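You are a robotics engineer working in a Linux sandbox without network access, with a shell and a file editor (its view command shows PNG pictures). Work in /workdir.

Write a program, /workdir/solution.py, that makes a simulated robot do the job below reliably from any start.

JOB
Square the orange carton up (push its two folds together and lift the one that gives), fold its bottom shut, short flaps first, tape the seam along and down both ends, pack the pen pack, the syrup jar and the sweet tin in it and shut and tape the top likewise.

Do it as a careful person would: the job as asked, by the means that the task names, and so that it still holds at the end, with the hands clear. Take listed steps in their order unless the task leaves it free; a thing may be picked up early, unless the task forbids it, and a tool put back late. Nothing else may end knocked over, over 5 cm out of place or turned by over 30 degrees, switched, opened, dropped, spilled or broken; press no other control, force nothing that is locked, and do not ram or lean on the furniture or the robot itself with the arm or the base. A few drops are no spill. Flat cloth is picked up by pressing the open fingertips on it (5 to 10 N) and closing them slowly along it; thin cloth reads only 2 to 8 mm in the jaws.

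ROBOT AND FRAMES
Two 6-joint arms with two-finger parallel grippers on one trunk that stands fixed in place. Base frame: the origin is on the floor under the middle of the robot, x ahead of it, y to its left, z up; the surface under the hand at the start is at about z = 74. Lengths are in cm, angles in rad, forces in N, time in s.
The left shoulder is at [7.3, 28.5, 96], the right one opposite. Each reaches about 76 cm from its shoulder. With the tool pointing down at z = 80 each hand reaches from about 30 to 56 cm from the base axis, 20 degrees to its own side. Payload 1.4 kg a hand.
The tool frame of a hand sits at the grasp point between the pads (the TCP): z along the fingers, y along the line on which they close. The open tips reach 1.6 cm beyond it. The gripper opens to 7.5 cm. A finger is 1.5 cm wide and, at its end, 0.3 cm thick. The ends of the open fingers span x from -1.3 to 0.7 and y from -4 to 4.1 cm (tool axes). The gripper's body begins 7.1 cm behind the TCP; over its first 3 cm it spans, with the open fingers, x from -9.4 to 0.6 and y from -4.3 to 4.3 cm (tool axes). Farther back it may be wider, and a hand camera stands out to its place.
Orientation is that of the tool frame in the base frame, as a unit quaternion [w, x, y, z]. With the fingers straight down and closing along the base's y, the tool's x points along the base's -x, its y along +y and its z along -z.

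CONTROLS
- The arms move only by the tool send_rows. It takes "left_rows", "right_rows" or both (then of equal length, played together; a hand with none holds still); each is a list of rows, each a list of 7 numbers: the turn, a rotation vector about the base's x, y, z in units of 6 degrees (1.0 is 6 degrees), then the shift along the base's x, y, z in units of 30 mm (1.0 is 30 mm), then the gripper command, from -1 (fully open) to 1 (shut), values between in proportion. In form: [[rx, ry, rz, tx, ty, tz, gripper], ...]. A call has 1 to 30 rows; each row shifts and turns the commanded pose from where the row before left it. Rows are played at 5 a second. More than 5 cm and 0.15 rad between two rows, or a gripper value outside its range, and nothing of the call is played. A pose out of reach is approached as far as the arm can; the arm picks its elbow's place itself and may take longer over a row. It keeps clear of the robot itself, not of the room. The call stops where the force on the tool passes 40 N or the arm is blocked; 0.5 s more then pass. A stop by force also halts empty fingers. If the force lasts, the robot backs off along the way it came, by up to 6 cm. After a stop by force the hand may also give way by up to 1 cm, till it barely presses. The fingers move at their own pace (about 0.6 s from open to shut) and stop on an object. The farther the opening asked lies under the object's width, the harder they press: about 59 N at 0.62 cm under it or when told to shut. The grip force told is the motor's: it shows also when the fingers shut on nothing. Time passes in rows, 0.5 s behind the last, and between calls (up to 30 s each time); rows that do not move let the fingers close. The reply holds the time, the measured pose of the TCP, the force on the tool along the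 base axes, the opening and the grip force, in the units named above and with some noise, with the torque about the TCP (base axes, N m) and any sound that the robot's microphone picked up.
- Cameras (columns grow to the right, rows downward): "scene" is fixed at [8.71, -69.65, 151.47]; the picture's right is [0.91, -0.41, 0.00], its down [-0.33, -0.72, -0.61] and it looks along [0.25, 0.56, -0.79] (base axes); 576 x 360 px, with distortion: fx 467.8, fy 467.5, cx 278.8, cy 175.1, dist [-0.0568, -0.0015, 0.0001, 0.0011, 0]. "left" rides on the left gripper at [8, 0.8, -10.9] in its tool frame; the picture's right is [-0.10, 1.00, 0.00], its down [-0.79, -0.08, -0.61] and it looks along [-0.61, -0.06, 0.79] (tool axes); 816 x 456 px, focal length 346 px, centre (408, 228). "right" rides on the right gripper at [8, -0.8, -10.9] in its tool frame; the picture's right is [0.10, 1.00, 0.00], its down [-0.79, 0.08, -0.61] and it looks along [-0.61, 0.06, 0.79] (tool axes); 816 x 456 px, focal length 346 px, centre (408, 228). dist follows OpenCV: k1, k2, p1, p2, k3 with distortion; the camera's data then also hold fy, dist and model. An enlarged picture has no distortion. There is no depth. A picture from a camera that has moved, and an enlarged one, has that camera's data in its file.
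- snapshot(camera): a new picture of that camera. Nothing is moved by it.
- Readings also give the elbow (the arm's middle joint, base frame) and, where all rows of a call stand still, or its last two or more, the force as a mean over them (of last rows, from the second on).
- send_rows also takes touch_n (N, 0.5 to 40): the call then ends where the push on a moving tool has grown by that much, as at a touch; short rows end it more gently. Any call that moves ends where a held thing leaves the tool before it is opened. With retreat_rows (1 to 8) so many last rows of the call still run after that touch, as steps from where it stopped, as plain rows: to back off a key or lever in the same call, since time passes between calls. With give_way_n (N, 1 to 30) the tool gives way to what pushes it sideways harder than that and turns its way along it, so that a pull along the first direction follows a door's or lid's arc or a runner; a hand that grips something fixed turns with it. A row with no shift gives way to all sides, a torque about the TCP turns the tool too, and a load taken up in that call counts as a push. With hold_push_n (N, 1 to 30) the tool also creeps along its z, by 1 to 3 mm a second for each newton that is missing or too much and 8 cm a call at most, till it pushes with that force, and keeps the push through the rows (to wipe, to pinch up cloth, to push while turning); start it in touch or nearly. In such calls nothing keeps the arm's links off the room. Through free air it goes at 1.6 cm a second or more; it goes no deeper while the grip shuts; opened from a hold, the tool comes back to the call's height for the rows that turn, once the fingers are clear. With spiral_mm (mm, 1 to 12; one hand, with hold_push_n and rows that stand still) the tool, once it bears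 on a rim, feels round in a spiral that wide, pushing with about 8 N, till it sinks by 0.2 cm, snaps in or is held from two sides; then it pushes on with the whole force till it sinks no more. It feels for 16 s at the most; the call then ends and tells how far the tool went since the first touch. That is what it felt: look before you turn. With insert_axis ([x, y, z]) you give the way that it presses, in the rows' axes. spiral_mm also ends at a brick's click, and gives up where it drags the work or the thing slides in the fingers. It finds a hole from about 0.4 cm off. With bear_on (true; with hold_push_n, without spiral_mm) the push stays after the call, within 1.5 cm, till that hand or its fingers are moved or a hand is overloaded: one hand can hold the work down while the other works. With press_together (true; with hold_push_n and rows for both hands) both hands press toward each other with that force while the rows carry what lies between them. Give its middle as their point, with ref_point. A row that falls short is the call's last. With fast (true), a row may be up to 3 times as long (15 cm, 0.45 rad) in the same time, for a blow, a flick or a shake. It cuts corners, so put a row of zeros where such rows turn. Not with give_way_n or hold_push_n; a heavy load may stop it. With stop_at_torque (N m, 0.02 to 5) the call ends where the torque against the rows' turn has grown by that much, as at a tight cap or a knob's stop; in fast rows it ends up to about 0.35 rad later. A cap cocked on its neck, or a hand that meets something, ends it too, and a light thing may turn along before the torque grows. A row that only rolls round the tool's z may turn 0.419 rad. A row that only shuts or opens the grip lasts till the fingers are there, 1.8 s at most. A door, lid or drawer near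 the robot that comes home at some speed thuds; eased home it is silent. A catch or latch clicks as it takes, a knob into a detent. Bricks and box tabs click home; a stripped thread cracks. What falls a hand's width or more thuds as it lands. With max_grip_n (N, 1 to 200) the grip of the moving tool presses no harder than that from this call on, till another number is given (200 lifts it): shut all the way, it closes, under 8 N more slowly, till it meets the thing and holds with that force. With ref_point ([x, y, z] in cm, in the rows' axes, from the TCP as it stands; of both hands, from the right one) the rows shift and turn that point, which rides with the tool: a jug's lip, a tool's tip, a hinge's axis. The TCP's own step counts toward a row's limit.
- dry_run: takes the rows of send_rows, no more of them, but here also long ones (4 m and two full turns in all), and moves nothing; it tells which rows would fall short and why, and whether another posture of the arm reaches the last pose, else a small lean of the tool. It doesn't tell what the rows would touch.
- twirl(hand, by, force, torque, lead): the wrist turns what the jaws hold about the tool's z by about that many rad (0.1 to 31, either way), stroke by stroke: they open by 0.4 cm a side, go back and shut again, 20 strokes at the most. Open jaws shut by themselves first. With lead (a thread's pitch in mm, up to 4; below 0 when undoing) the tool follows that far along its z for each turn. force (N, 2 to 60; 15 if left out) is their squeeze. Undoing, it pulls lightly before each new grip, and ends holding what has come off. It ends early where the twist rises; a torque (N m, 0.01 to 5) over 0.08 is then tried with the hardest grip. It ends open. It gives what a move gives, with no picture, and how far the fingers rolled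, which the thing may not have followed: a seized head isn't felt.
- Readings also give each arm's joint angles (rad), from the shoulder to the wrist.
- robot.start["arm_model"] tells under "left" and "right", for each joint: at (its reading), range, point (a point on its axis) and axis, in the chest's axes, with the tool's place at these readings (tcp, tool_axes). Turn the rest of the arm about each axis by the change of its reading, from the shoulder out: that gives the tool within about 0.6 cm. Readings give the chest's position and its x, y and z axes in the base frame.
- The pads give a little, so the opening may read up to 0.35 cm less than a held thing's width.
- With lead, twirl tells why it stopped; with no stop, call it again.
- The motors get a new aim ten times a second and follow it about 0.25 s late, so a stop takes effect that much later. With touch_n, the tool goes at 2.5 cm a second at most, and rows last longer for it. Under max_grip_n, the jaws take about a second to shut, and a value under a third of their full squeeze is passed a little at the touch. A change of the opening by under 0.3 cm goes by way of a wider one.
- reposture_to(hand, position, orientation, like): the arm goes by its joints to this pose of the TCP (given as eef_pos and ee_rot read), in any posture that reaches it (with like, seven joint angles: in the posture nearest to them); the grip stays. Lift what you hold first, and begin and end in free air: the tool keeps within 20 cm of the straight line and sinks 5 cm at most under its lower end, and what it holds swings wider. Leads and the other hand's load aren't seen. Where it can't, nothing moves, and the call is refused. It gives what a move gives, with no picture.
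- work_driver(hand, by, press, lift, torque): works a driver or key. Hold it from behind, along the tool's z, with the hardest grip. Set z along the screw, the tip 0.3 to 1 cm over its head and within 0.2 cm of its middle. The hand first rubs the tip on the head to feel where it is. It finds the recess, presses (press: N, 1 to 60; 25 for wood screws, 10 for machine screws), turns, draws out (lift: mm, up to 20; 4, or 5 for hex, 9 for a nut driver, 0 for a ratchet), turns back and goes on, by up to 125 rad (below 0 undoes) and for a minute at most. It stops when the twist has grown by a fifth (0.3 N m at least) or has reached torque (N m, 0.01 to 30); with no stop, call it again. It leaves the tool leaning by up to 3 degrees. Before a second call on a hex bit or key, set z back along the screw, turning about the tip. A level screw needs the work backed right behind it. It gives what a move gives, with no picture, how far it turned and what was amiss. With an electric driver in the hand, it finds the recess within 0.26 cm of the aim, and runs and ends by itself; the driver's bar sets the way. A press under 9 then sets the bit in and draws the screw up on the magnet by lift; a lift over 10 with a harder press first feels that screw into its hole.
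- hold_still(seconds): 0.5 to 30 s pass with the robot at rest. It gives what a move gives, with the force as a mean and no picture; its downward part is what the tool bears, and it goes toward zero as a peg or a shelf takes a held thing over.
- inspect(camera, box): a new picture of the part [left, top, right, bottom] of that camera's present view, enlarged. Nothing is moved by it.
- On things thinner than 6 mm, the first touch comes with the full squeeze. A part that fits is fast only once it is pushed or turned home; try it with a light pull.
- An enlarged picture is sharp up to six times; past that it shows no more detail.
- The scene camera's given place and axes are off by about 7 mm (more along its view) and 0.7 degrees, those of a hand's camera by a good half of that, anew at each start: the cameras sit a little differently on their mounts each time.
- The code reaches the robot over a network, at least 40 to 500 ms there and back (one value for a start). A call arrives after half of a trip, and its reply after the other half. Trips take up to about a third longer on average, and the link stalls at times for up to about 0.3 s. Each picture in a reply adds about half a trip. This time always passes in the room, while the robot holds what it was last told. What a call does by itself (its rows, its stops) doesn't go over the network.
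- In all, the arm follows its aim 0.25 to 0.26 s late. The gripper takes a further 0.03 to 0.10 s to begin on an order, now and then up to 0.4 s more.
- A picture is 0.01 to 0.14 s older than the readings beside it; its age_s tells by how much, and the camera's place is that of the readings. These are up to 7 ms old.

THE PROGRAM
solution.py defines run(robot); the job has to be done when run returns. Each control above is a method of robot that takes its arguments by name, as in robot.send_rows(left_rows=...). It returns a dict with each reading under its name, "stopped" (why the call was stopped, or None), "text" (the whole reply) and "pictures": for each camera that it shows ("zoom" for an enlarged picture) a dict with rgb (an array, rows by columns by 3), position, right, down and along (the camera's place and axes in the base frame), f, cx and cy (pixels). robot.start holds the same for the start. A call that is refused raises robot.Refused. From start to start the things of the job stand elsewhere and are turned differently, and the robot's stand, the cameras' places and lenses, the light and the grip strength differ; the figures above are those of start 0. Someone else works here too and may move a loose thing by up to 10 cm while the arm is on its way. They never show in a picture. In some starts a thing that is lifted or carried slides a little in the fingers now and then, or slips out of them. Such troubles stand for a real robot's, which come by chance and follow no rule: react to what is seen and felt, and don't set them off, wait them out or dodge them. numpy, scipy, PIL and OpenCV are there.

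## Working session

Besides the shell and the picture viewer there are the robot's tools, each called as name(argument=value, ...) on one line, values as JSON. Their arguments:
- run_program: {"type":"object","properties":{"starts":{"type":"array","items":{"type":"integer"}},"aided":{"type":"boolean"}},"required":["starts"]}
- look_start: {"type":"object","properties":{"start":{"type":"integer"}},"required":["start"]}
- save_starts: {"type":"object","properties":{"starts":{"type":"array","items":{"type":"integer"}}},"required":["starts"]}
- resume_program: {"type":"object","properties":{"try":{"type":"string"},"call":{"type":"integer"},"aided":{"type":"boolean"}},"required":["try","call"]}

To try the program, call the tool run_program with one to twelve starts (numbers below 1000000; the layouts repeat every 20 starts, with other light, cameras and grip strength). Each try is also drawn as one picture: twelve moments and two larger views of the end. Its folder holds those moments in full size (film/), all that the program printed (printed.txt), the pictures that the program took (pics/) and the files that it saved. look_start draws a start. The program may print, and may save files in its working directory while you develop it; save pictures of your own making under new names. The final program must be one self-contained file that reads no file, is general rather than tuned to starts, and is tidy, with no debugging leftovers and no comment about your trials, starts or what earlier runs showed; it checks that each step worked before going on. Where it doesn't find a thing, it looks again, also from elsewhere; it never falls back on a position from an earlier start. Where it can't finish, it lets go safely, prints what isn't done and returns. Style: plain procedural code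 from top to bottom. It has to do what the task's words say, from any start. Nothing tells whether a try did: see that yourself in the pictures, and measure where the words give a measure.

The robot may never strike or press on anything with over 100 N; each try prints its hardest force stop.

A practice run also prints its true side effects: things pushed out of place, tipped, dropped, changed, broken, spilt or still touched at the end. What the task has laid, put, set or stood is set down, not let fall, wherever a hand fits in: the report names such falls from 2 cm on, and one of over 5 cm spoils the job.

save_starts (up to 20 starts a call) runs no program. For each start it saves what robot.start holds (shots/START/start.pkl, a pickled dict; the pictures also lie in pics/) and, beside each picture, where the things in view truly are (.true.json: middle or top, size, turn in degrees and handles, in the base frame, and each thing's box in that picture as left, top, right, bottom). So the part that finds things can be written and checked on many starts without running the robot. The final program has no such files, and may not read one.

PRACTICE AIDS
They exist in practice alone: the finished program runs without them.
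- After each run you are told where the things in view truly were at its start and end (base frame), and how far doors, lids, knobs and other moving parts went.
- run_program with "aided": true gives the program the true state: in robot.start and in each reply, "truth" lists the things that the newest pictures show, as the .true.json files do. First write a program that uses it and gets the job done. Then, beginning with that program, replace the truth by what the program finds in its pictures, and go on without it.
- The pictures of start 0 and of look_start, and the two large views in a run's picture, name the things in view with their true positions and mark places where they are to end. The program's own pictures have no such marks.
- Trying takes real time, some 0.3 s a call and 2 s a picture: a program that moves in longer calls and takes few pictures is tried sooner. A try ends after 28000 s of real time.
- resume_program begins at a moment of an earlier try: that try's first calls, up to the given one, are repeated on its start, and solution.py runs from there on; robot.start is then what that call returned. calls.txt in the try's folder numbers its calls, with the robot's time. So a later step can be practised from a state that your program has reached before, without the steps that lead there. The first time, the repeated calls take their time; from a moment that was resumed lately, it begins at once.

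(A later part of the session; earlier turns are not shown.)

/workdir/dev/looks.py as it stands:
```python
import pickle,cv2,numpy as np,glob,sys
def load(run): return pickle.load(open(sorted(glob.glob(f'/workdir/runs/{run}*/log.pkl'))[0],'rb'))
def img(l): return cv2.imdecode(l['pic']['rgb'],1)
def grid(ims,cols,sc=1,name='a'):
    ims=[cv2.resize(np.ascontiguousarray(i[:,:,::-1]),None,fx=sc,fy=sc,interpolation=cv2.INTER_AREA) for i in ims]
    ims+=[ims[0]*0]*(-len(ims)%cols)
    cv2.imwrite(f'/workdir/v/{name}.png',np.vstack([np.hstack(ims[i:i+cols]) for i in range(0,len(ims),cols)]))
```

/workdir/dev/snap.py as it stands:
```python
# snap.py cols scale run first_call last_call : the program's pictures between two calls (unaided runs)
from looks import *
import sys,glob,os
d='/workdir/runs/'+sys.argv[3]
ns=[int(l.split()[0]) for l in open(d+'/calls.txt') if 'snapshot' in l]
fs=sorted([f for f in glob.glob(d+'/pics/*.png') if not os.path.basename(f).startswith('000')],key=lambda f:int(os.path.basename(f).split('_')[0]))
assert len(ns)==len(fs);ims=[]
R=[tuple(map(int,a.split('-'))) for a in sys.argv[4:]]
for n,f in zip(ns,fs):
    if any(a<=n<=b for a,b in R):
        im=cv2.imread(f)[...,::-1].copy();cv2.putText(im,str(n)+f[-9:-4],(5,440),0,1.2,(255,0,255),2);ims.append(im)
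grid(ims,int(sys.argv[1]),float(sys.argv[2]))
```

run_program(starts=[131,142,143,145,147,148,150,151,153,155,159])

```text
start 131: the program ran to its end; ended at 1141 s after 646 calls; force stops 0; side effects: none; picture: runs/103_start131/film.png
truly, at the start (base frame, cm): orange carton middle [42.9, -13.0, 74.2], turned -72.0 degrees; pen pack middle [34.4, 14.6, 75.1], turned -39.0 degrees; orange carton inside top [38.2, -14.5, 81.8], turned -72.0 degrees; syrup jar middle [37.4, 3.3, 75.9], turned -159.0 degrees; sweet tin middle [56.1, 9.8, 75.4], turned -67.0 degrees; orange carton front bottom flap middle [34.0, -15.8, 74.2], turned to 0.0 degrees (shut 90.0, open 0.0); orange carton left bottom flap middle [33.5, -12.8, 74.8], turned to 0.0 degrees (shut 90.0, open 0.0); orange carton back bottom flap middle [38.6, -30.1, 75.1], turned to 0.0 degrees (shut 90.0, open 0.0); orange carton left wall middle [42.0, -10.1, 74.8], turned to 2.0 degrees (shut 90.0, open 0.0); orange carton back wall middle [47.5, -27.2, 75.1], turned to 178.0 degrees (shut 90.0, open 0.0); orange carton right bottom flap middle [39.9, -32.8, 74.4], turned to -0.0 degrees (shut 90.0, open 0.0); orange carton right wall middle [48.4, -30.1, 74.4], turned to 2.0 degrees (shut 90.0, open 0.0); orange carton left top flap middle [50.6, -7.4, 74.8], turned to 0.0 degrees (shut 90.0, open 0.0); orange carton front top flap middle [51.9, -10.1, 74.2], turned to 0.0 degrees (shut 90.0, open 0.0); orange carton back top flap middle [56.4, -24.4, 75.1], turned to 0.0 degrees (shut 90.0, open 0.0); red tape gun middle [47.5, -54.7, 76.9], turned 11.0 degrees
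truly, at the end (base frame, cm): orange carton middle [45.0, 8.5, 79.7], turned -29.0 degrees; orange carton left top flap middle [35.7, 5.0, 84.9], turned to 90.0 degrees (shut 90.0, open 0.0); orange carton back top flap middle [40.0, -1.9, 85.3], turned to 90.1 degrees (shut 90.0, open 0.0); orange carton left wall middle [32.3, 6.7, 79.7], turned to 87.4 degrees (shut 90.0, open 0.0); orange carton front top flap middle [43.2, 5.1, 85.3], turned to 90.3 degrees (shut 90.0, open 0.0); orange carton back wall middle [38.2, -5.3, 79.7], turned to 92.6 degrees (shut 90.0, open 0.0); orange carton right top flap middle [47.6, -1.9, 84.8], turned to 91.8 degrees (shut 90.0, open 0.0); orange carton right wall middle [51.0, -3.6, 79.7], turned to 87.4 degrees (shut 90.0, open 0.0)
truly, parts that move: orange carton front bottom flap turns from 90 (shut) to 0 (open) degrees: 0 at the start, -6.6 to 90.4 on the way, 90 at the end; orange carton left bottom flap turns from 90 (shut) to 0 (open) degrees: 0 at the start, -1.1 to 172 on the way, 89.7 at the end; orange carton back bottom flap turns from 90 (shut) to 0 (open) degrees: 0 at the start, -3.3 to 90.4 on the way, 90 at the end; orange carton left wall turns from 90 (shut) to 0 (open) degrees: 2 at the start, 2 to 135 on the way, 87.4 at the end; orange carton back wall turns from 90 (shut) to 0 (open) degrees: 178 at the start, 45 to 178 on the way, 92.6 at the end; orange carton right bottom flap turns from 90 (shut) to 0 (open) degrees: -0 at the start, -0 to 172 on the way, 89.7 at the end; orange carton right wall turns from 90 (shut) to 0 (open) degrees: 2 at the start, 2 to 135 on the way, 87.4 at the end; orange carton left top flap turns from 90 (shut) to 0 (open) degrees: 0 at the start, -2 to 166 on the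 way, 90 at the end
Trouble while trying to move the goods aside: the fingers missed the sweet tin.
Trouble while trying to fold the flaps: the fingers did not pinch the near flap.
Trouble while trying to fold the flaps: the fingers did not pinch the near flap.

start 142: the program ran to its end; ended at 890 s after 501 calls; force stops 0; side effects: none; picture: runs/103_start142/film.png
truly, at the start (base frame, cm): orange carton middle [39.9, -13.6, 74.2], turned -76.0 degrees; pen pack middle [55.5, 26.1, 75.1], turned -68.0 degrees; orange carton inside top [35.1, -14.8, 81.8], turned -76.0 degrees; syrup jar middle [37.2, 24.3, 75.9], turned -122.0 degrees; sweet tin middle [40.6, 6.5, 75.4], turned -42.0 degrees; orange carton left wall middle [39.2, -10.7, 74.8], turned to 2.0 degrees (shut 90.0, open 0.0); orange carton front bottom flap middle [30.8, -15.8, 74.2], turned to 0.0 degrees (shut 90.0, open 0.0); orange carton left bottom flap middle [30.5, -12.8, 74.8], turned to 0.0 degrees (shut 90.0, open 0.0); orange carton back wall middle [43.5, -28.1, 75.1], turned to 178.0 degrees (shut 90.0, open 0.0); orange carton back bottom flap middle [34.4, -30.4, 75.1], turned to 0.0 degrees (shut 90.0, open 0.0); orange carton right wall middle [44.2, -31.1, 74.4], turned to 2.0 degrees (shut 90.0, open 0.0); orange carton front top flap middle [49.0, -11.4, 74.2], turned to 0.0 degrees (shut 90.0, open 0.0); orange carton left top flap middle [47.9, -8.5, 74.8], turned to 0.0 degrees (shut 90.0, open 0.0); orange carton right bottom flap middle [35.5, -33.2, 74.4], turned to -0.0 degrees (shut 90.0, open 0.0); orange carton back top flap middle [52.6, -25.9, 75.1], turned to 0.0 degrees (shut 90.0, open 0.0); leaflet middle [67.7, -10.5, 87.3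], turned -81.0 degrees
truly, at the end (base frame, cm): orange carton middle [43.4, 8.1, 79.7], turned -25.0 degrees; orange carton left top flap middle [34.2, 4.0, 84.8], turned to 91.5 degrees (shut 90.0, open 0.0); orange carton back top flap middle [38.9, -2.5, 85.3], turned to 90.2 degrees (shut 90.0, open 0.0); orange carton left wall middle [30.7, 5.5, 79.7], turned to 88.5 degrees (shut 90.0, open 0.0); orange carton front top flap middle [41.8, 4.6, 85.3], turned to 90.4 degrees (shut 90.0, open 0.0); orange carton back wall middle [37.3, -6.0, 79.7], turned to 91.5 degrees (shut 90.0, open 0.0); orange carton right top flap middle [46.6, -1.9, 84.7], turned to 92.6 degrees (shut 90.0, open 0.0); orange carton right wall middle [50.1, -3.4, 79.7], turned to 88.5 degrees (shut 90.0, open 0.0)
truly, parts that move: orange carton left wall turns from 90 (shut) to 0 (open) degrees: 2 at the start, 2 to 135 on the way, 88.5 at the end; orange carton front bottom flap turns from 90 (shut) to 0 (open) degrees: 0 at the start, -7.6 to 90.5 on the way, 90 at the end; orange carton left bottom flap turns from 90 (shut) to 0 (open) degrees: 0 at the start, -0.7 to 172 on the way, 89.7 at the end; orange carton back wall turns from 90 (shut) to 0 (open) degrees: 178 at the start, 45 to 178 on the way, 91.5 at the end; orange carton back bottom flap turns from 90 (shut) to 0 (open) degrees: 0 at the start, -1.2 to 90.4 on the way, 90 at the end; orange carton right wall turns from 90 (shut) to 0 (open) degrees: 2 at the start, 2 to 135 on the way, 88.5 at the end; orange carton front top flap turns from 90 (shut) to 0 (open) degrees: 0 at the start, -7.4 to 90.4 on the way, 90.4 at the end; orange carton left top flap turns from 90 (shut) to 0 (open) degrees: 0 at the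 start, -1.5 to 172 on the way, 91.5 at the end
Trouble while trying to square the carton up: a fingertip rode over the carton's fold.

start 143: the program ran to its end; ended at 1034 s after 539 calls; force stops 0; side effects: none; picture: runs/103_start143/film.png
truly, at the start (base frame, cm): orange carton middle [36.3, -14.2, 74.2], turned -74.0 degrees; pen pack middle [55.1, 28.9, 75.1], turned -26.0 degrees; orange carton inside top [31.6, -15.6, 81.8], turned -74.0 degrees; syrup jar middle [38.4, 11.5, 75.9], turned 105.0 degrees; sweet tin middle [37.2, 2.0, 75.4], turned 91.0 degrees; orange carton left bottom flap middle [26.9, -13.9, 74.8], turned to 0.0 degrees (shut 90.0, open 0.0); orange carton front bottom flap middle [27.3, -16.9, 74.2], turned to 0.0 degrees (shut 90.0, open 0.0); orange carton left wall middle [35.5, -11.3, 74.8], turned to 2.0 degrees (shut 90.0, open 0.0); orange carton back bottom flap middle [31.6, -31.2, 75.1], turned to 0.0 degrees (shut 90.0, open 0.0); orange carton back wall middle [40.6, -28.6, 75.1], turned to 178.0 degrees (shut 90.0, open 0.0); orange carton left top flap middle [44.1, -8.8, 74.8], turned to 0.0 degrees (shut 90.0, open 0.0); orange carton front top flap middle [45.3, -11.6, 74.2], turned to 0.0 degrees (shut 90.0, open 0.0); orange carton back top flap middle [49.6, -25.9, 75.1], turned to 0.0 degrees (shut 90.0, open 0.0); red tape gun middle [42.0, -46.2, 76.9], turned 2.0 degrees; leaflet middle [67.8, -12.1, 87.3], turned -94.0 degrees
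truly, at the end (base frame, cm): orange carton middle [44.5, 9.1, 79.7], turned -30.0 degrees; orange carton left top flap middle [34.9, 5.9, 84.9], turned to 90.8 degrees (shut 90.0, open 0.0); orange carton left wall middle [31.6, 7.7, 79.7], turned to 87.9 degrees (shut 90.0, open 0.0); orange carton back top flap middle [39.1, -1.1, 85.3], turned to 90.2 degrees (shut 90.0, open 0.0); orange carton front top flap middle [42.5, 5.8, 85.3], turned to 90.3 degrees (shut 90.0, open 0.0); orange carton back wall middle [37.2, -4.4, 79.7], turned to 92.1 degrees (shut 90.0, open 0.0); orange carton right top flap middle [46.7, -1.2, 84.6], turned to 94.2 degrees (shut 90.0, open 0.0); orange carton right wall middle [50.0, -3.0, 79.7], turned to 87.9 degrees (shut 90.0, open 0.0)
truly, parts that move: orange carton left bottom flap turns from 90 (shut) to 0 (open) degrees: 0 at the start, -3.2 to 172 on the way, 89.7 at the end; orange carton front bottom flap turns from 90 (shut) to 0 (open) degrees: 0 at the start, -7.8 to 90.4 on the way, 90 at the end; orange carton left wall turns from 90 (shut) to 0 (open) degrees: 2 at the start, 2 to 135 on the way, 87.9 at the end; orange carton back bottom flap turns from 90 (shut) to 0 (open) degrees: 0 at the start, -3.5 to 90.4 on the way, 90 at the end; orange carton back wall turns from 90 (shut) to 0 (open) degrees: 178 at the start, 45 to 178 on the way, 92.1 at the end; orange carton left top flap turns from 90 (shut) to 0 (open) degrees: 0 at the start, -1.5 to 166.7 on the way, 90.8 at the end; orange carton front top flap turns from 90 (shut) to 0 (open) degrees: 0 at the start, -6.6 to 90.4 on the way, 90.3 at the end; orange carton back top flap turns from 90 (shut) to 0 (open) degrees: 0 at the start, -1.4 to 90.5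 on the way, 90.2 at the end
Trouble while trying to fold the flaps: the fingers did not pinch the near flap.

start 145: the program ran to its end; ended at 924 s after 497 calls; force stops 0; side effects: none; picture: runs/103_start145/film.png
truly, at the start (base frame, cm): orange carton middle [48.9, -13.7, 74.2], turned -81.0 degrees; pen pack middle [61.1, 6.4, 75.1], turned -178.0 degrees; orange carton inside top [44.0, -14.5, 81.8], turned -81.0 degrees; syrup jar middle [50.7, 20.3, 75.9], turned 130.0 degrees; sweet tin middle [47.5, 2.7, 75.4], turned -25.0 degrees; orange carton left bottom flap middle [39.6, -12.2, 74.8], turned to 0.0 degrees (shut 90.0, open 0.0); orange carton front bottom flap middle [39.7, -15.2, 74.2], turned to 0.0 degrees (shut 90.0, open 0.0); orange carton back bottom flap middle [42.1, -30.0, 75.1], turned to 0.0 degrees (shut 90.0, open 0.0); orange carton left wall middle [48.5, -10.7, 74.8], turned to 2.0 degrees (shut 90.0, open 0.0); orange carton right bottom flap middle [42.9, -32.9, 74.4], turned to -0.0 degrees (shut 90.0, open 0.0); orange carton back wall middle [51.3, -28.5, 75.1], turned to 178.0 degrees (shut 90.0, open 0.0); orange carton left top flap middle [57.3, -9.3, 74.8], turned to 0.0 degrees (shut 90.0, open 0.0); orange carton right wall middle [51.8, -31.5, 74.4], turned to 2.0 degrees (shut 90.0, open 0.0); orange carton front top flap middle [58.2, -12.2, 74.2], turned to 0.0 degrees (shut 90.0, open 0.0); orange carton back top flap middle [60.6, -27.0, 75.1], turned to 0.0 degrees (shut 90.0, open 0.0)
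truly, at the end (base frame, cm): orange carton middle [44.6, 9.5, 79.7], turned -29.0 degrees; orange carton left top flap middle [35.0, 6.1, 84.9], turned to 89.9 degrees (shut 90.0, open 0.0); orange carton left wall middle [31.6, 7.9, 79.7], turned to 89.3 degrees (shut 90.0, open 0.0); orange carton front top flap middle [42.8, 6.2, 85.3], turned to 90.2 degrees (shut 90.0, open 0.0); orange carton back top flap middle [39.2, -0.7, 85.3], turned to 90.2 degrees (shut 90.0, open 0.0); orange carton back wall middle [37.3, -4.0, 79.7], turned to 90.7 degrees (shut 90.0, open 0.0); orange carton right top flap middle [46.9, -0.6, 84.9], turned to 90.5 degrees (shut 90.0, open 0.0); orange carton right wall middle [50.3, -2.5, 79.7], turned to 89.3 degrees (shut 90.0, open 0.0)
truly, parts that move: orange carton left bottom flap turns from 90 (shut) to 0 (open) degrees: 0 at the start, -0.1 to 172 on the way, 89.7 at the end; orange carton front bottom flap turns from 90 (shut) to 0 (open) degrees: 0 at the start, -7.6 to 90.4 on the way, 90 at the end; orange carton back bottom flap turns from 90 (shut) to 0 (open) degrees: 0 at the start, 0 to 90.4 on the way, 90 at the end; orange carton left wall turns from 90 (shut) to 0 (open) degrees: 2 at the start, 2 to 135 on the way, 89.3 at the end; orange carton right bottom flap turns from 90 (shut) to 0 (open) degrees: -0 at the start, -0 to 172 on the way, 89.7 at the end; orange carton back wall turns from 90 (shut) to 0 (open) degrees: 178 at the start, 45 to 178 on the way, 90.7 at the end; orange carton left top flap turns from 90 (shut) to 0 (open) degrees: 0 at the start, -1.5 to 172 on the way, 89.9 at the end; orange carton right wall turns from 90 (shut) to 0 (open) degrees: 2 at the start, 2 to 135 on the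 way, 89.3 at the end

start 147: the program ran to its end; ended at 1039 s after 540 calls; force stops 0; side effects: none; picture: runs/103_start147/film.png
truly, at the start (base frame, cm): pen pack middle [39.1, -0.4, 75.1], turned -37.0 degrees; orange carton inside top [23.8, -23.8, 81.8], turned -70.0 degrees; syrup jar middle [26.9, 6.9, 75.9], turned 147.0 degrees; sweet tin middle [53.7, 8.9, 75.4], turned 131.0 degrees; orange carton left wall middle [27.5, -19.3, 74.8], turned to 2.0 degrees (shut 90.0, open 0.0); orange carton back wall middle [33.6, -36.2, 75.1], turned to 178.0 degrees (shut 90.0, open 0.0); orange carton front bottom flap middle [19.7, -25.4, 74.2], turned to 0.0 degrees (shut 90.0, open 0.0); orange carton left bottom flap middle [19.0, -22.4, 74.8], turned to 0.0 degrees (shut 90.0, open 0.0); orange carton back bottom flap middle [24.8, -39.4, 75.1], turned to 0.0 degrees (shut 90.0, open 0.0); orange carton left top flap middle [35.9, -16.2, 74.8], turned to 0.0 degrees (shut 90.0, open 0.0); orange carton front top flap middle [37.3, -18.9, 74.2], turned to 0.0 degrees (shut 90.0, open 0.0); orange carton right wall middle [34.7, -39.1, 74.4], turned to 2.0 degrees (shut 90.0, open 0.0); orange carton back top flap middle [42.4, -33.0, 75.1], turned to 0.0 degrees (shut 90.0, open 0.0); orange carton right bottom flap middle [26.2, -42.1, 74.4], turned to -0.0 degrees (shut 90.0, open 0.0); leaflet middle [63.9, -21.9, 87.3], turned -97.0 degrees
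truly, at the end (base frame, cm): orange carton middle [43.1, 8.3, 79.7], turned -28.0 degrees; orange carton left top flap middle [33.7, 4.7, 84.8], turned to 91.3 degrees (shut 90.0, open 0.0); orange carton back top flap middle [38.2, -2.2, 85.3], turned to 90.3 degrees (shut 90.0, open 0.0); orange carton left wall middle [30.3, 6.3, 79.7], turned to 87.7 degrees (shut 90.0, open 0.0); orange carton front top flap middle [41.3, 4.9, 85.3], turned to 90.0 degrees (shut 90.0, open 0.0); orange carton back wall middle [36.4, -5.5, 79.7], turned to 92.3 degrees (shut 90.0, open 0.0); orange carton right top flap middle [45.8, -1.9, 84.7], turned to 92.6 degrees (shut 90.0, open 0.0); orange carton right wall middle [49.2, -3.6, 79.7], turned to 87.7 degrees (shut 90.0, open 0.0)
truly, parts that move: orange carton left wall turns from 90 (shut) to 0 (open) degrees: 2 at the start, 2 to 135 on the way, 87.7 at the end; orange carton back wall turns from 90 (shut) to 0 (open) degrees: 178 at the start, 45 to 178 on the way, 92.3 at the end; orange carton front bottom flap turns from 90 (shut) to 0 (open) degrees: 0 at the start, -7.4 to 90.4 on the way, 90 at the end; orange carton left bottom flap turns from 90 (shut) to 0 (open) degrees: 0 at the start, -0.3 to 172 on the way, 89.7 at the end; orange carton back bottom flap turns from 90 (shut) to 0 (open) degrees: 0 at the start, 0 to 90.4 on the way, 90 at the end; orange carton left top flap turns from 90 (shut) to 0 (open) degrees: 0 at the start, -1.5 to 172 on the way, 91.3 at the end; orange carton front top flap turns from 90 (shut) to 0 (open) degrees: 0 at the start, -7.3 to 90.4 on the way, 90 at the end; orange carton right wall turns from 90 (shut) to 0 (open) degrees: 2 at the start, 2 to 135 on the way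, 87.7 at the end
Trouble while trying to move the tape gun: stopped in row 1 (right hand): the held thing left the tool; the commanded pose is now the measured one.

start 148: the program ran to its end; ended at 888 s after 498 calls; force stops 0; side effects: none; picture: runs/103_start148/film.png
truly, at the start (base frame, cm): orange carton middle [34.1, -14.9, 74.2], turned -88.0 degrees; pen pack middle [54.5, 5.7, 75.1], turned 153.0 degrees; orange carton inside top [29.1, -15.0, 81.8], turned -88.0 degrees; syrup jar middle [36.6, 4.8, 75.9], turned -26.0 degrees; sweet tin middle [33.8, 13.0, 75.4], turned 158.0 degrees; orange carton back wall middle [34.5, -29.9, 75.1], turned to 178.0 degrees (shut 90.0, open 0.0); orange carton back bottom flap middle [25.1, -30.1, 75.1], turned to 0.0 degrees (shut 90.0, open 0.0); orange carton left wall middle [34.0, -11.9, 74.8], turned to 2.0 degrees (shut 90.0, open 0.0); orange carton front bottom flap middle [24.7, -15.1, 74.2], turned to 0.0 degrees (shut 90.0, open 0.0); orange carton left bottom flap middle [25.0, -12.1, 74.8], turned to 0.0 degrees (shut 90.0, open 0.0); orange carton back top flap middle [43.9, -29.6, 75.1], turned to 0.0 degrees (shut 90.0, open 0.0); orange carton front top flap middle [43.4, -14.6, 74.2], turned to 0.0 degrees (shut 90.0, open 0.0); orange carton left top flap middle [43.0, -11.6, 74.8], turned to 0.0 degrees (shut 90.0, open 0.0); leaflet middle [69.0, -25.8, 87.3], turned -81.0 degrees; red tape gun middle [36.9, -58.1, 76.9], turned 19.0 degrees
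truly, at the end (base frame, cm): orange carton middle [45.2, 9.5, 79.7], turned -29.0 degrees; orange carton left top flap middle [35.6, 6.0, 84.7], turned to 93.2 degrees (shut 90.0, open 0.0); orange carton left wall middle [32.3, 7.8, 79.7], turned to 89.1 degrees (shut 90.0, open 0.0); orange carton back top flap middle [39.9, -0.8, 85.3], turned to 90.4 degrees (shut 90.0, open 0.0); orange carton front top flap middle [43.4, 6.1, 85.3], turned to 90.5 degrees (shut 90.0, open 0.0); orange carton back wall middle [38.1, -4.1, 79.7], turned to 90.9 degrees (shut 90.0, open 0.0); orange carton right top flap middle [47.7, -0.7, 84.6], turned to 94.4 degrees (shut 90.0, open 0.0); orange carton right wall middle [51.0, -2.5, 79.7], turned to 89.1 degrees (shut 90.0, open 0.0)
truly, parts that move: orange carton back wall turns from 90 (shut) to 0 (open) degrees: 178 at the start, 45 to 178 on the way, 90.9 at the end; orange carton back bottom flap turns from 90 (shut) to 0 (open) degrees: 0 at the start, -3.5 to 90.5 on the way, 90 at the end; orange carton left wall turns from 90 (shut) to 0 (open) degrees: 2 at the start, 2 to 135 on the way, 89.1 at the end; orange carton front bottom flap turns from 90 (shut) to 0 (open) degrees: 0 at the start, -7.6 to 90.5 on the way, 90.1 at the end; orange carton left bottom flap turns from 90 (shut) to 0 (open) degrees: 0 at the start, -3.9 to 172 on the way, 89.7 at the end; orange carton back top flap turns from 90 (shut) to 0 (open) degrees: 0 at the start, -1.1 to 90.6 on the way, 90.4 at the end; orange carton front top flap turns from 90 (shut) to 0 (open) degrees: 0 at the start, -7 to 90.5 on the way, 90.5 at the end; orange carton left top flap turns from 90 (shut) to 0 (open) degrees: 0 at the start, -1.7 to 172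 on the way, 93.2 at the end

start 150: the program ran to its end; ended at 926 s after 516 calls; force stops 0; side effects: none; picture: runs/103_start150/film.png
truly, at the start (base frame, cm): orange carton middle [35.7, -21.4, 74.2], turned -109.0 degrees; pen pack middle [51.5, 17.4, 75.1], turned 95.0 degrees; orange carton inside top [31.0, -19.8, 81.8], turned -109.0 degrees; syrup jar middle [51.6, -2.0, 75.9], turned 129.0 degrees; sweet tin middle [29.8, 8.3, 75.4], turned 45.0 degrees; orange carton left wall middle [36.6, -18.5, 74.8], turned to 2.0 degrees (shut 90.0, open 0.0); orange carton back wall middle [30.8, -35.6, 75.1], turned to 178.0 degrees (shut 90.0, open 0.0); orange carton front top flap middle [44.5, -24.4, 74.2], turned to 0.0 degrees (shut 90.0, open 0.0); orange carton left top flap middle [45.2, -21.5, 74.8], turned to 0.0 degrees (shut 90.0, open 0.0); orange carton back top flap middle [39.7, -38.6, 75.1], turned to 0.0 degrees (shut 90.0, open 0.0); orange carton front bottom flap middle [26.8, -18.3, 74.2], turned to 0.0 degrees (shut 90.0, open 0.0); orange carton left bottom flap middle [28.1, -15.6, 74.8], turned to 0.0 degrees (shut 90.0, open 0.0); orange carton back bottom flap middle [21.9, -32.5, 75.1], turned to 0.0 degrees (shut 90.0, open 0.0); red tape gun middle [37.1, -57.8, 76.9], turned -2.0 degrees; leaflet middle [68.9, -15.2, 87.3], turned -94.0 degrees
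truly, at the end (base frame, cm): orange carton middle [44.5, 8.9, 79.7], turned -28.0 degrees; orange carton left top flap middle [34.9, 5.3, 84.8], turned to 91.6 degrees (shut 90.0, open 0.0); orange carton left wall middle [31.5, 7.1, 79.7], turned to 89.8 degrees (shut 90.0, open 0.0); orange carton back top flap middle [39.2, -1.3, 85.3], turned to 90.3 degrees (shut 90.0, open 0.0); orange carton front top flap middle [42.8, 5.5, 85.3], turned to 90.4 degrees (shut 90.0, open 0.0); orange carton back wall middle [37.4, -4.7, 79.7], turned to 90.2 degrees (shut 90.0, open 0.0); orange carton right top flap middle [47.1, -1.1, 84.6], turned to 94.0 degrees (shut 90.0, open 0.0); orange carton right wall middle [50.4, -2.9, 79.7], turned to 89.8 degrees (shut 90.0, open 0.0)
truly, parts that move: orange carton left wall turns from 90 (shut) to 0 (open) degrees: 2 at the start, 2 to 135 on the way, 89.8 at the end; orange carton back wall turns from 90 (shut) to 0 (open) degrees: 178 at the start, 45 to 178 on the way, 90.2 at the end; orange carton front top flap turns from 90 (shut) to 0 (open) degrees: 0 at the start, -6.5 to 90.4 on the way, 90.4 at the end; orange carton left top flap turns from 90 (shut) to 0 (open) degrees: 0 at the start, -1.5 to 172 on the way, 91.6 at the end; orange carton back top flap turns from 90 (shut) to 0 (open) degrees: 0 at the start, -0.2 to 90.6 on the way, 90.3 at the end; orange carton front bottom flap turns from 90 (shut) to 0 (open) degrees: 0 at the start, -7.3 to 90.5 on the way, 90 at the end; orange carton left bottom flap turns from 90 (shut) to 0 (open) degrees: 0 at the start, -1.7 to 172 on the way, 89.7 at the end; orange carton back bottom flap turns from 90 (shut) to 0 (open) degrees: 0 at the start, -1.1 to 90.6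 on the way, 90 at the end
Trouble while trying to move the goods aside: the fingers missed the syrup jar.

start 151: the program ran to its end; ended at 1131 s after 603 calls; force stops 0; side effects: none; picture: runs/103_start151/film.png
truly, at the start (base frame, cm): pen pack middle [34.4, 14.6, 75.1], turned -39.0 degrees; orange carton inside top [38.2, -14.5, 81.8], turned -72.0 degrees; syrup jar middle [37.4, 3.3, 75.9], turned -159.0 degrees; sweet tin middle [56.1, 9.8, 75.4], turned -67.0 degrees; orange carton left bottom flap middle [33.5, -12.8, 74.8], turned to 0.0 degrees (shut 90.0, open 0.0); orange carton front bottom flap middle [34.0, -15.8, 74.2], turned to 0.0 degrees (shut 90.0, open 0.0); orange carton left wall middle [42.0, -10.1, 74.8], turned to 2.0 degrees (shut 90.0, open 0.0); orange carton back bottom flap middle [38.6, -30.1, 75.1], turned to 0.0 degrees (shut 90.0, open 0.0); orange carton back wall middle [47.5, -27.2, 75.1], turned to 178.0 degrees (shut 90.0, open 0.0); orange carton left top flap middle [50.6, -7.4, 74.8], turned to 0.0 degrees (shut 90.0, open 0.0); orange carton front top flap middle [51.9, -10.1, 74.2], turned to 0.0 degrees (shut 90.0, open 0.0); orange carton back top flap middle [56.4, -24.4, 75.1], turned to 0.0 degrees (shut 90.0, open 0.0)
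truly, at the end (base frame, cm): orange carton middle [43.6, 8.2, 79.7], turned -26.0 degrees; orange carton left top flap middle [34.2, 4.3, 84.8], turned to 91.7 degrees (shut 90.0, open 0.0); orange carton back top flap middle [38.7, -2.3, 85.3], turned to 90.3 degrees (shut 90.0, open 0.0); orange carton left wall middle [30.7, 5.9, 79.7], turned to 88.8 degrees (shut 90.0, open 0.0); orange carton front top flap middle [41.9, 4.8, 85.3], turned to 90.4 degrees (shut 90.0, open 0.0); orange carton back wall middle [37.0, -5.7, 79.7], turned to 91.2 degrees (shut 90.0, open 0.0); orange carton right top flap middle [46.5, -1.9, 84.6], turned to 94.2 degrees (shut 90.0, open 0.0); orange carton right wall middle [49.9, -3.5, 79.7], turned to 88.8 degrees (shut 90.0, open 0.0)
truly, parts that move: orange carton left bottom flap turns from 90 (shut) to 0 (open) degrees: 0 at the start, -0.9 to 172 on the way, 89.7 at the end; orange carton front bottom flap turns from 90 (shut) to 0 (open) degrees: 0 at the start, -7.5 to 90.4 on the way, 90 at the end; orange carton left wall turns from 90 (shut) to 0 (open) degrees: 2 at the start, 2 to 135 on the way, 88.8 at the end; orange carton back bottom flap turns from 90 (shut) to 0 (open) degrees: 0 at the start, -0.7 to 90.5 on the way, 90 at the end; orange carton back wall turns from 90 (shut) to 0 (open) degrees: 178 at the start, 45 to 178 on the way, 91.2 at the end; orange carton left top flap turns from 90 (shut) to 0 (open) degrees: 0 at the start, -1.5 to 172 on the way, 91.7 at the end; orange carton front top flap turns from 90 (shut) to 0 (open) degrees: 0 at the start, -7.1 to 90.4 on the way, 90.4 at the end; orange carton back top flap turns from 90 (shut) to 0 (open) degrees: 0 at the start, -0.3 to 90.5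 on the way, 90.3 at the end
Trouble while trying to pack the pen pack: the fingers missed the pen pack.

start 153: the program ran to its end; ended at 969 s after 518 calls; force stops 0; side effects: none; picture: runs/103_start153/film.png
truly, at the start (base frame, cm): orange carton middle [31.0, -22.0, 74.2], turned -111.0 degrees; pen pack middle [38.6, 19.8, 75.1], turned 7.0 degrees; orange carton inside top [26.4, -20.3, 81.8], turned -111.0 degrees; syrup jar middle [20.5, 9.9, 75.9], turned -8.0 degrees; sweet tin middle [32.1, 3.2, 75.4], turned -7.0 degrees; orange carton front top flap middle [39.8, -25.4, 74.2], turned to 0.0 degrees (shut 90.0, open 0.0); orange carton left top flap middle [40.5, -22.5, 74.8], turned to 0.0 degrees (shut 90.0, open 0.0); orange carton left wall middle [32.1, -19.2, 74.8], turned to 2.0 degrees (shut 90.0, open 0.0); orange carton back top flap middle [34.4, -39.4, 75.1], turned to 0.0 degrees (shut 90.0, open 0.0); orange carton back wall middle [25.6, -36.0, 75.1], turned to 178.0 degrees (shut 90.0, open 0.0); orange carton right top flap middle [32.9, -42.1, 74.4], turned to -0.0 degrees (shut 90.0, open 0.0); orange carton right wall middle [24.5, -38.8, 74.4], turned to 2.0 degrees (shut 90.0, open 0.0); orange carton left bottom flap middle [23.7, -16.0, 74.8], turned to 0.0 degrees (shut 90.0, open 0.0); orange carton front bottom flap middle [22.3, -18.7, 74.2], turned to 0.0 degrees (shut 90.0, open 0.0); orange carton back bottom flap middle [16.9, -32.6, 75.1], turned to 0.0 degrees (shut 90.0, open 0.0); leaflet middle [59.7, -24.6, 87.3], turned -83.0 degrees
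truly, at the end (base frame, cm): orange carton middle [43.8, 8.2, 79.7], turned -26.0 degrees; orange carton left top flap middle [34.2, 4.3, 84.8], turned to 91.3 degrees (shut 90.0, open 0.0); orange carton back top flap middle [38.7, -2.2, 85.3], turned to 90.2 degrees (shut 90.0, open 0.0); orange carton left wall middle [30.8, 6.0, 79.7], turned to 89.9 degrees (shut 90.0, open 0.0); orange carton front top flap middle [42.1, 4.8, 85.3], turned to 90.4 degrees (shut 90.0, open 0.0); orange carton back wall middle [37.0, -5.6, 79.7], turned to 90.1 degrees (shut 90.0, open 0.0); orange carton right top flap middle [46.6, -1.7, 84.8], turned to 91.3 degrees (shut 90.0, open 0.0); orange carton right wall middle [50.0, -3.4, 79.7], turned to 89.9 degrees (shut 90.0, open 0.0)
truly, parts that move: orange carton front top flap turns from 90 (shut) to 0 (open) degrees: 0 at the start, -7.7 to 90.4 on the way, 90.4 at the end; orange carton left top flap turns from 90 (shut) to 0 (open) degrees: 0 at the start, 0 to 172 on the way, 91.3 at the end; orange carton left wall turns from 90 (shut) to 0 (open) degrees: 2 at the start, 2 to 135 on the way, 89.9 at the end; orange carton back top flap turns from 90 (shut) to 0 (open) degrees: 0 at the start, 0 to 90.4 on the way, 90.2 at the end; orange carton back wall turns from 90 (shut) to 0 (open) degrees: 178 at the start, 45 to 178 on the way, 90.1 at the end; orange carton right top flap turns from 90 (shut) to 0 (open) degrees: -0 at the start, -1.7 to 166.7 on the way, 91.3 at the end; orange carton right wall turns from 90 (shut) to 0 (open) degrees: 2 at the start, 2 to 135 on the way, 89.9 at the end; orange carton left bottom flap turns from 90 (shut) to 0 (open) degrees: 0 at the start, -0.4 to 172 on the way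, 89.7 at the end
Trouble while trying to tape the seam: stopped in row 21 (right hand): the held thing left the tool; the commanded pose is now the measured one.

start 155: the program ran to its end; ended at 961 s after 517 calls; force stops 0; side effects: none; picture: runs/103_start155/film.png
truly, at the start (base frame, cm): orange carton middle [34.2, -29.6, 74.2], turned -64.0 degrees; pen pack middle [51.6, -5.0, 75.1], turned -53.0 degrees; orange carton inside top [29.7, -31.8, 81.8], turned -64.0 degrees; syrup jar middle [41.9, 6.8, 75.9], turned -102.0 degrees; sweet tin middle [31.1, -4.8, 75.4], turned 78.0 degrees; orange carton left bottom flap middle [24.8, -30.8, 74.8], turned to 0.0 degrees (shut 90.0, open 0.0); orange carton front bottom flap middle [25.7, -33.7, 74.2], turned to 0.0 degrees (shut 90.0, open 0.0); orange carton left wall middle [32.9, -26.9, 74.8], turned to 2.0 degrees (shut 90.0, open 0.0); orange carton back bottom flap middle [32.2, -47.2, 75.1], turned to 0.0 degrees (shut 90.0, open 0.0); orange carton back wall middle [40.7, -43.2, 75.1], turned to 178.0 degrees (shut 90.0, open 0.0); orange carton left top flap middle [41.0, -23.0, 74.8], turned to 0.0 degrees (shut 90.0, open 0.0); orange carton front top flap middle [42.6, -25.6, 74.2], turned to 0.0 degrees (shut 90.0, open 0.0); orange carton back top flap middle [49.1, -39.1, 75.1], turned to 0.0 degrees (shut 90.0, open 0.0); red tape gun middle [36.5, -69.1, 76.9], turned 18.0 degrees; leaflet middle [70.1, -37.3, 87.3], turned -98.0 degrees
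truly, at the end (base frame, cm): orange carton middle [43.6, 8.2, 79.7], turned -26.0 degrees; orange carton left top flap middle [34.2, 4.4, 84.9], turned to 90.0 degrees (shut 90.0, open 0.0); orange carton back top flap middle [38.8, -2.3, 85.3], turned to 90.1 degrees (shut 90.0, open 0.0); orange carton left wall middle [30.8, 6.0, 79.7], turned to 88.7 degrees (shut 90.0, open 0.0); orange carton front top flap middle [41.9, 4.8, 85.3], turned to 90.3 degrees (shut 90.0, open 0.0); orange carton back wall middle [37.1, -5.7, 79.7], turned to 91.3 degrees (shut 90.0, open 0.0); orange carton right top flap middle [46.4, -1.9, 84.9], turned to 90.6 degrees (shut 90.0, open 0.0); orange carton right wall middle [49.9, -3.5, 79.7], turned to 88.7 degrees (shut 90.0, open 0.0)
truly, parts that move: orange carton left bottom flap turns from 90 (shut) to 0 (open) degrees: 0 at the start, -1 to 172 on the way, 89.7 at the end; orange carton front bottom flap turns from 90 (shut) to 0 (open) degrees: 0 at the start, -7.5 to 90.3 on the way, 90 at the end; orange carton left wall turns from 90 (shut) to 0 (open) degrees: 2 at the start, 2 to 135 on the way, 88.7 at the end; orange carton back bottom flap turns from 90 (shut) to 0 (open) degrees: 0 at the start, -0.1 to 90.5 on the way, 90 at the end; orange carton back wall turns from 90 (shut) to 0 (open) degrees: 178 at the start, 45 to 178 on the way, 91.3 at the end; orange carton left top flap turns from 90 (shut) to 0 (open) degrees: 0 at the start, -1.5 to 168.2 on the way, 90 at the end; orange carton front top flap turns from 90 (shut) to 0 (open) degrees: 0 at the start, -7.5 to 90.3 on the way, 90.3 at the end; orange carton back top flap turns from 90 (shut) to 0 (open) degrees: 0 at the start, -0.1 to 90.4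 on the way, 90.1 at the end

start 159: the program ran to its end; ended at 2106 s after 1230 calls; force stops 0; side effects: none; picture: runs/103_start159/film.png
truly, at the start (base frame, cm): pen pack middle [52.9, 9.7, 75.1], turned 44.0 degrees; orange carton inside top [28.9, -26.3, 81.8], turned -70.0 degrees; syrup jar middle [43.1, -7.9, 75.9], turned -151.0 degrees; sweet tin middle [33.7, 2.4, 75.4], turned -41.0 degrees; orange carton left bottom flap middle [24.1, -24.8, 74.8], turned to 0.0 degrees (shut 90.0, open 0.0); orange carton left wall middle [32.5, -21.8, 74.8], turned to 2.0 degrees (shut 90.0, open 0.0); orange carton front bottom flap middle [24.7, -27.8, 74.2], turned to 0.0 degrees (shut 90.0, open 0.0); orange carton back bottom flap middle [29.7, -41.9, 75.1], turned to 0.0 degrees (shut 90.0, open 0.0); orange carton back wall middle [38.6, -38.7, 75.1], turned to 178.0 degrees (shut 90.0, open 0.0); orange carton left top flap middle [41.0, -18.7, 74.8], turned to 0.0 degrees (shut 90.0, open 0.0); orange carton front top flap middle [42.4, -21.4, 74.2], turned to 0.0 degrees (shut 90.0, open 0.0); orange carton right bottom flap middle [31.1, -44.6, 74.4], turned to -0.0 degrees (shut 90.0, open 0.0); orange carton right wall middle [39.6, -41.6, 74.4], turned to 2.0 degrees (shut 90.0, open 0.0); orange carton back top flap middle [47.4, -35.6, 75.1], turned to 0.0 degrees (shut 90.0, open 0.0)
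truly, at the end (base frame, cm): orange carton middle [40.4, 8.8, 79.7], turned -23.0 degrees; pen pack middle [33.7, -1.0, 75.9], turned -21.0 degrees; orange carton left top flap middle [29.8, 5.2, 88.1], turned to 34.7 degrees (shut 90.0, open 0.0); orange carton back top flap middle [34.7, -5.3, 89.3], turned to -0.1 degrees (shut 90.0, open 0.0); orange carton front top flap middle [40.5, 9.0, 89.1], turned to -1.0 degrees (shut 90.0, open 0.0); orange carton left wall middle [27.7, 5.9, 79.8], turned to 88.8 degrees (shut 90.0, open 0.0); orange carton back wall middle [34.7, -5.4, 79.9], turned to 91.2 degrees (shut 90.0, open 0.0); orange carton right top flap middle [47.6, -2.4, 88.8], turned to -2.5 degrees (shut 90.0, open 0.0); orange carton right wall middle [47.4, -2.5, 79.8], turned to 88.8 degrees (shut 90.0, open 0.0); orange carton right bottom flap middle [43.8, -1.1, 74.6], turned to 89.7 degrees (shut 90.0, open 0.0); red tape gun middle [39.7, -44.8, 76.9], turned 47.0 degrees
truly, parts that move: orange carton left bottom flap turns from 90 (shut) to 0 (open) degrees: 0 at the start, -2.8 to 172 on the way, 89.7 at the end; orange carton left wall turns from 90 (shut) to 0 (open) degrees: 2 at the start, 2 to 135 on the way, 88.8 at the end; orange carton front bottom flap turns from 90 (shut) to 0 (open) degrees: 0 at the start, -8.4 to 90.4 on the way, 89.5 at the end; orange carton back bottom flap turns from 90 (shut) to 0 (open) degrees: 0 at the start, -0.7 to 90.4 on the way, 89.4 at the end; orange carton back wall turns from 90 (shut) to 0 (open) degrees: 178 at the start, 45 to 178 on the way, 91.2 at the end; orange carton left top flap turns from 90 (shut) to 0 (open) degrees: 0 at the start, -1.8 to 79.7 on the way, 34.7 at the end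; orange carton front top flap turns from 90 (shut) to 0 (open) degrees: 0 at the start, -1.9 to 4.3 on the way, -1 at the end; orange carton right bottom flap turns from 90 (shut) to 0 (open) degrees: -0 at the start, -0 to 168.4 on the way, 89.7 at the end
Trouble while trying to move the goods aside: stopped in row 8 (left hand): the held thing left the tool; the commanded pose is now the measured one.
Trouble while trying to fold the flaps: the fingers did not pinch the near flap.
Trouble while trying to fold the flaps: the fingers did not get down behind the near flap.
Trouble while trying to fold the flaps: the fingers did not get down behind the near flap.
Trouble while trying to fold the flaps: the fingers did not get down behind the near flap.
Trouble while trying to fold the flaps: the fingers did not get down behind the near flap.
Trouble while trying to fold the flaps: the fingers did not get down behind the near flap.
Trouble while trying to fold the flaps: the fingers did not get down behind the near flap.
Trouble while trying to fold the flaps: the fingers did not get down behind the near flap.
Trouble while trying to fold the flaps: the fingers did not get down behind the near flap.
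Trouble while trying to fold the flaps: the fingers did not get down behind the near flap.
Trouble while trying to fold the flaps: the fingers did not get down behind the near flap.
Trouble while trying to fold the flaps: the fingers did not get down behind the near flap.
Trouble while trying to fold the flaps: the fingers did not get down behind the near flap.
Trouble while trying to fold the flaps: the fingers did not get down behind the near flap.
Trouble while trying to fold the flaps: the fingers did not get down behind the near flap.
Trouble while trying to fold the flaps: the fingers did not get down behind the near flap.
Trouble while trying to fold the flaps: the near flap stuck.
Trouble while trying to fold the flaps: the near flap stuck.
Trouble while trying to fold the flaps: the near flap stuck.
Trouble while trying to fold the flaps: the near flap stuck.
Stopped because several tries to fold the flaps failed. Not done: fold its top shut, tape its top, put the tape gun back.
```

```bash
cd /workdir; cmp solution.py runs/103_start159/solution.py && echo same; python3 dev/verify.py 103_start131 103_start142 103_start143 103_start145 103_start147; cp v/a.png v/b.png; python3 dev/verify.py 103_start148 103_start150 103_start151 103_start153 103_start155; cp v/a.png v/c.png; ./py dev/snap.py 5 .34 103_start159 290-440
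```

```text
same
```

View /workdir/v/b.png

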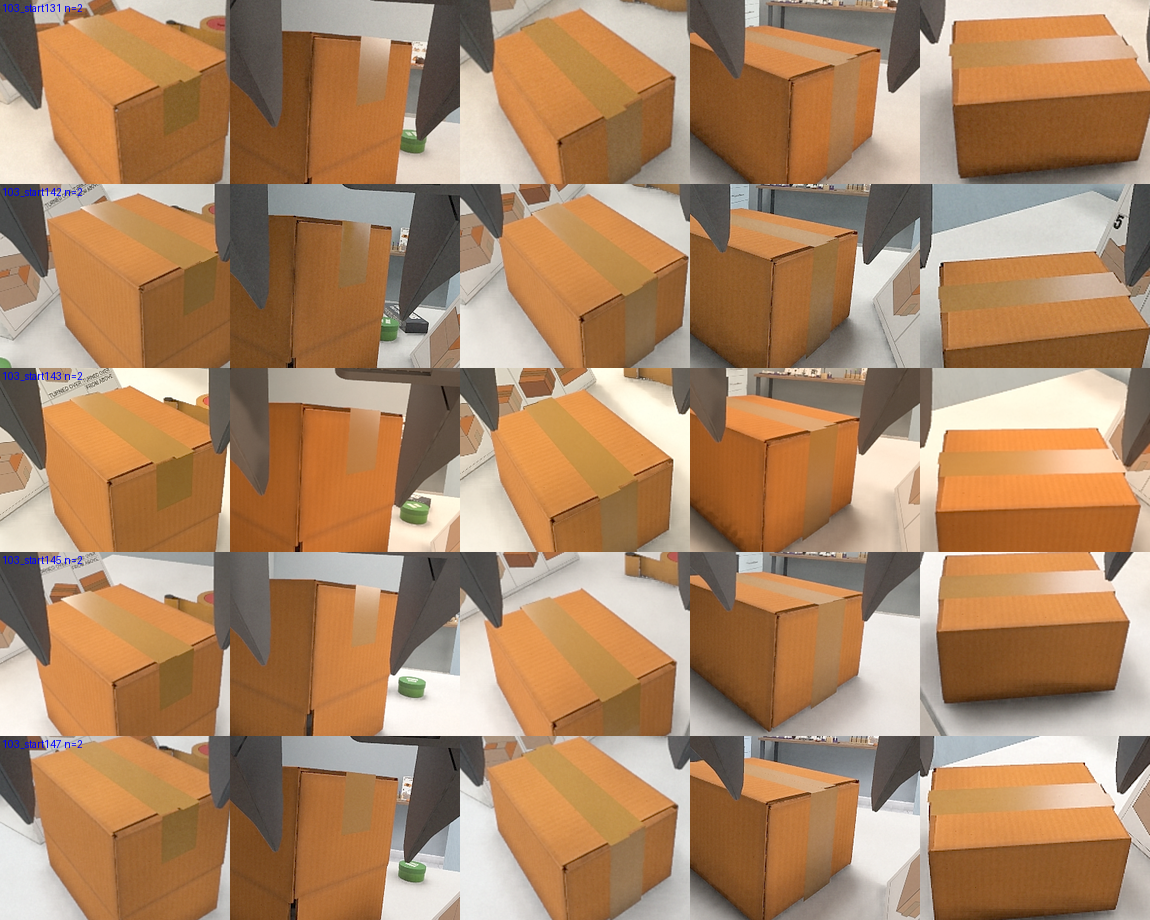

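View /workdir/v/c.png

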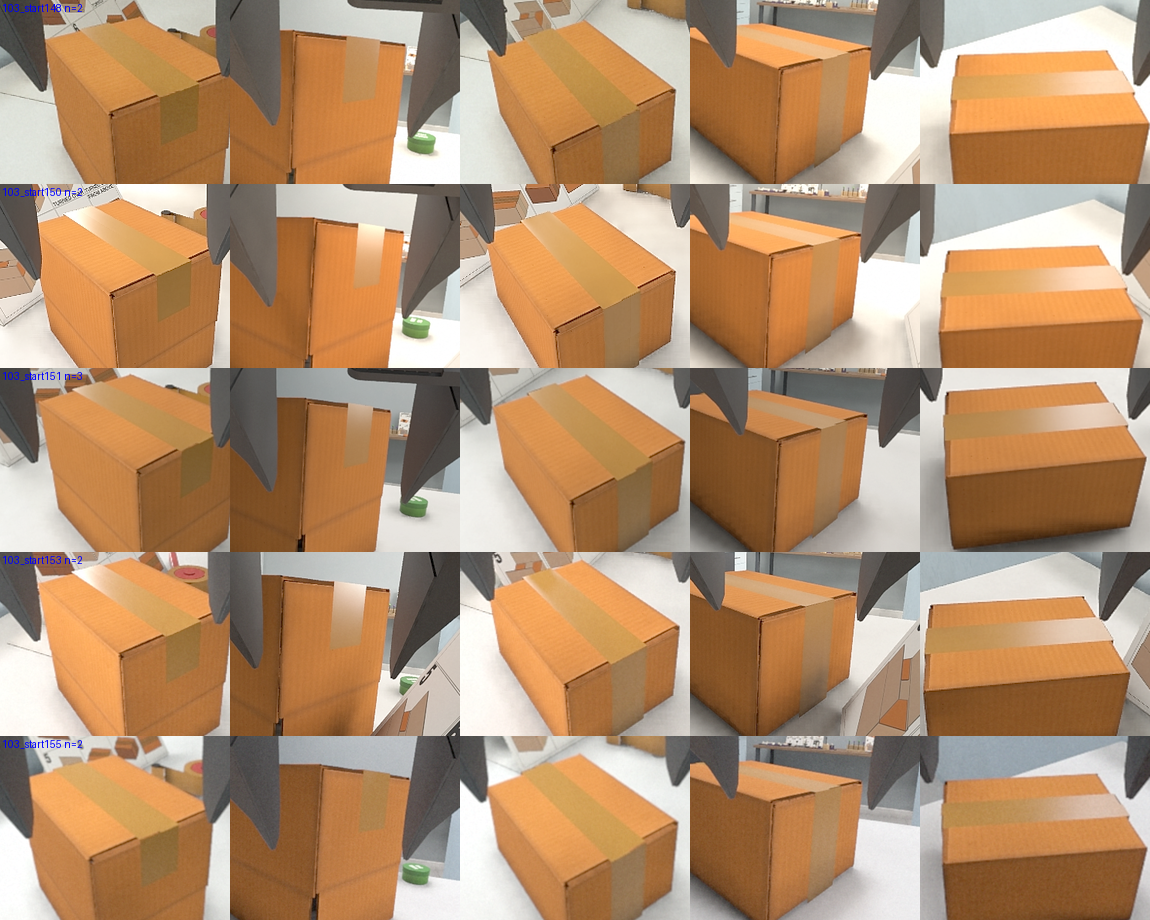

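View /workdir/v/a.png

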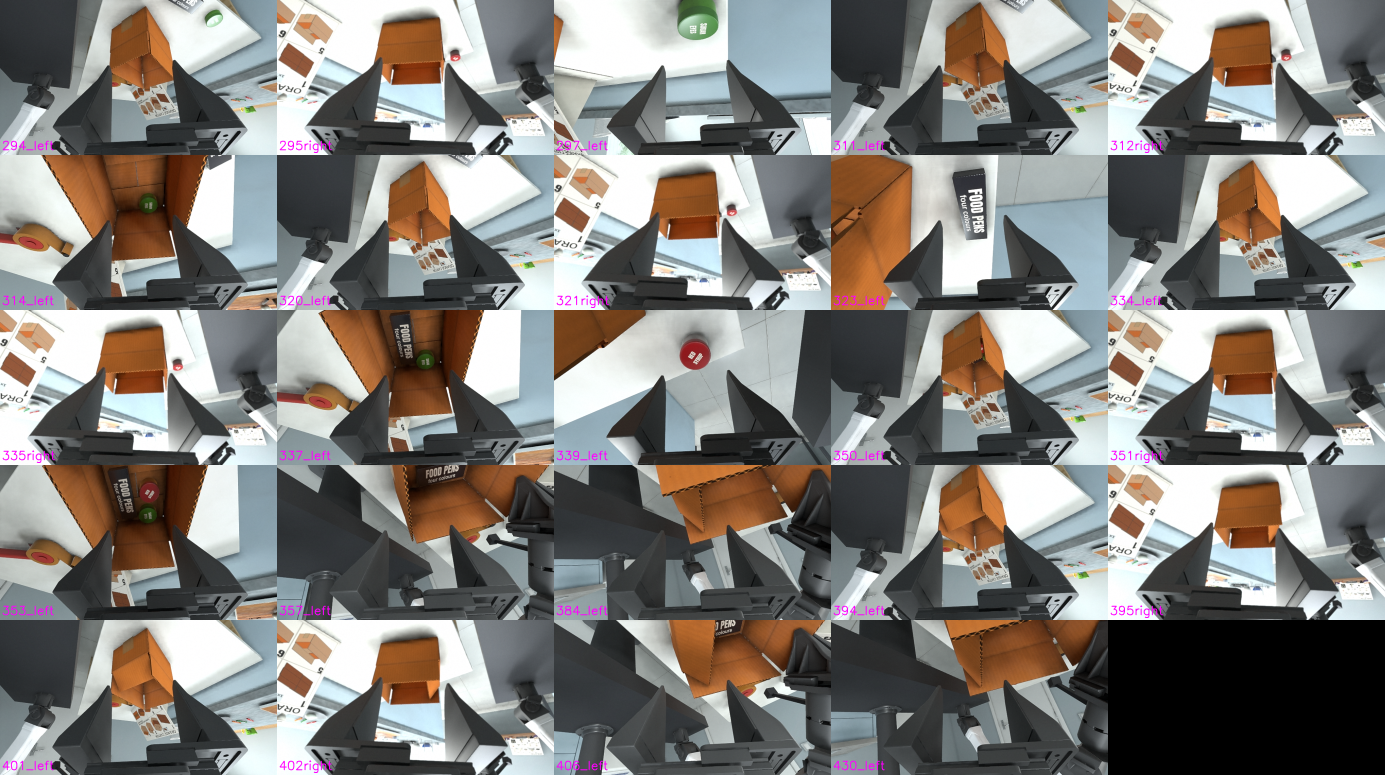

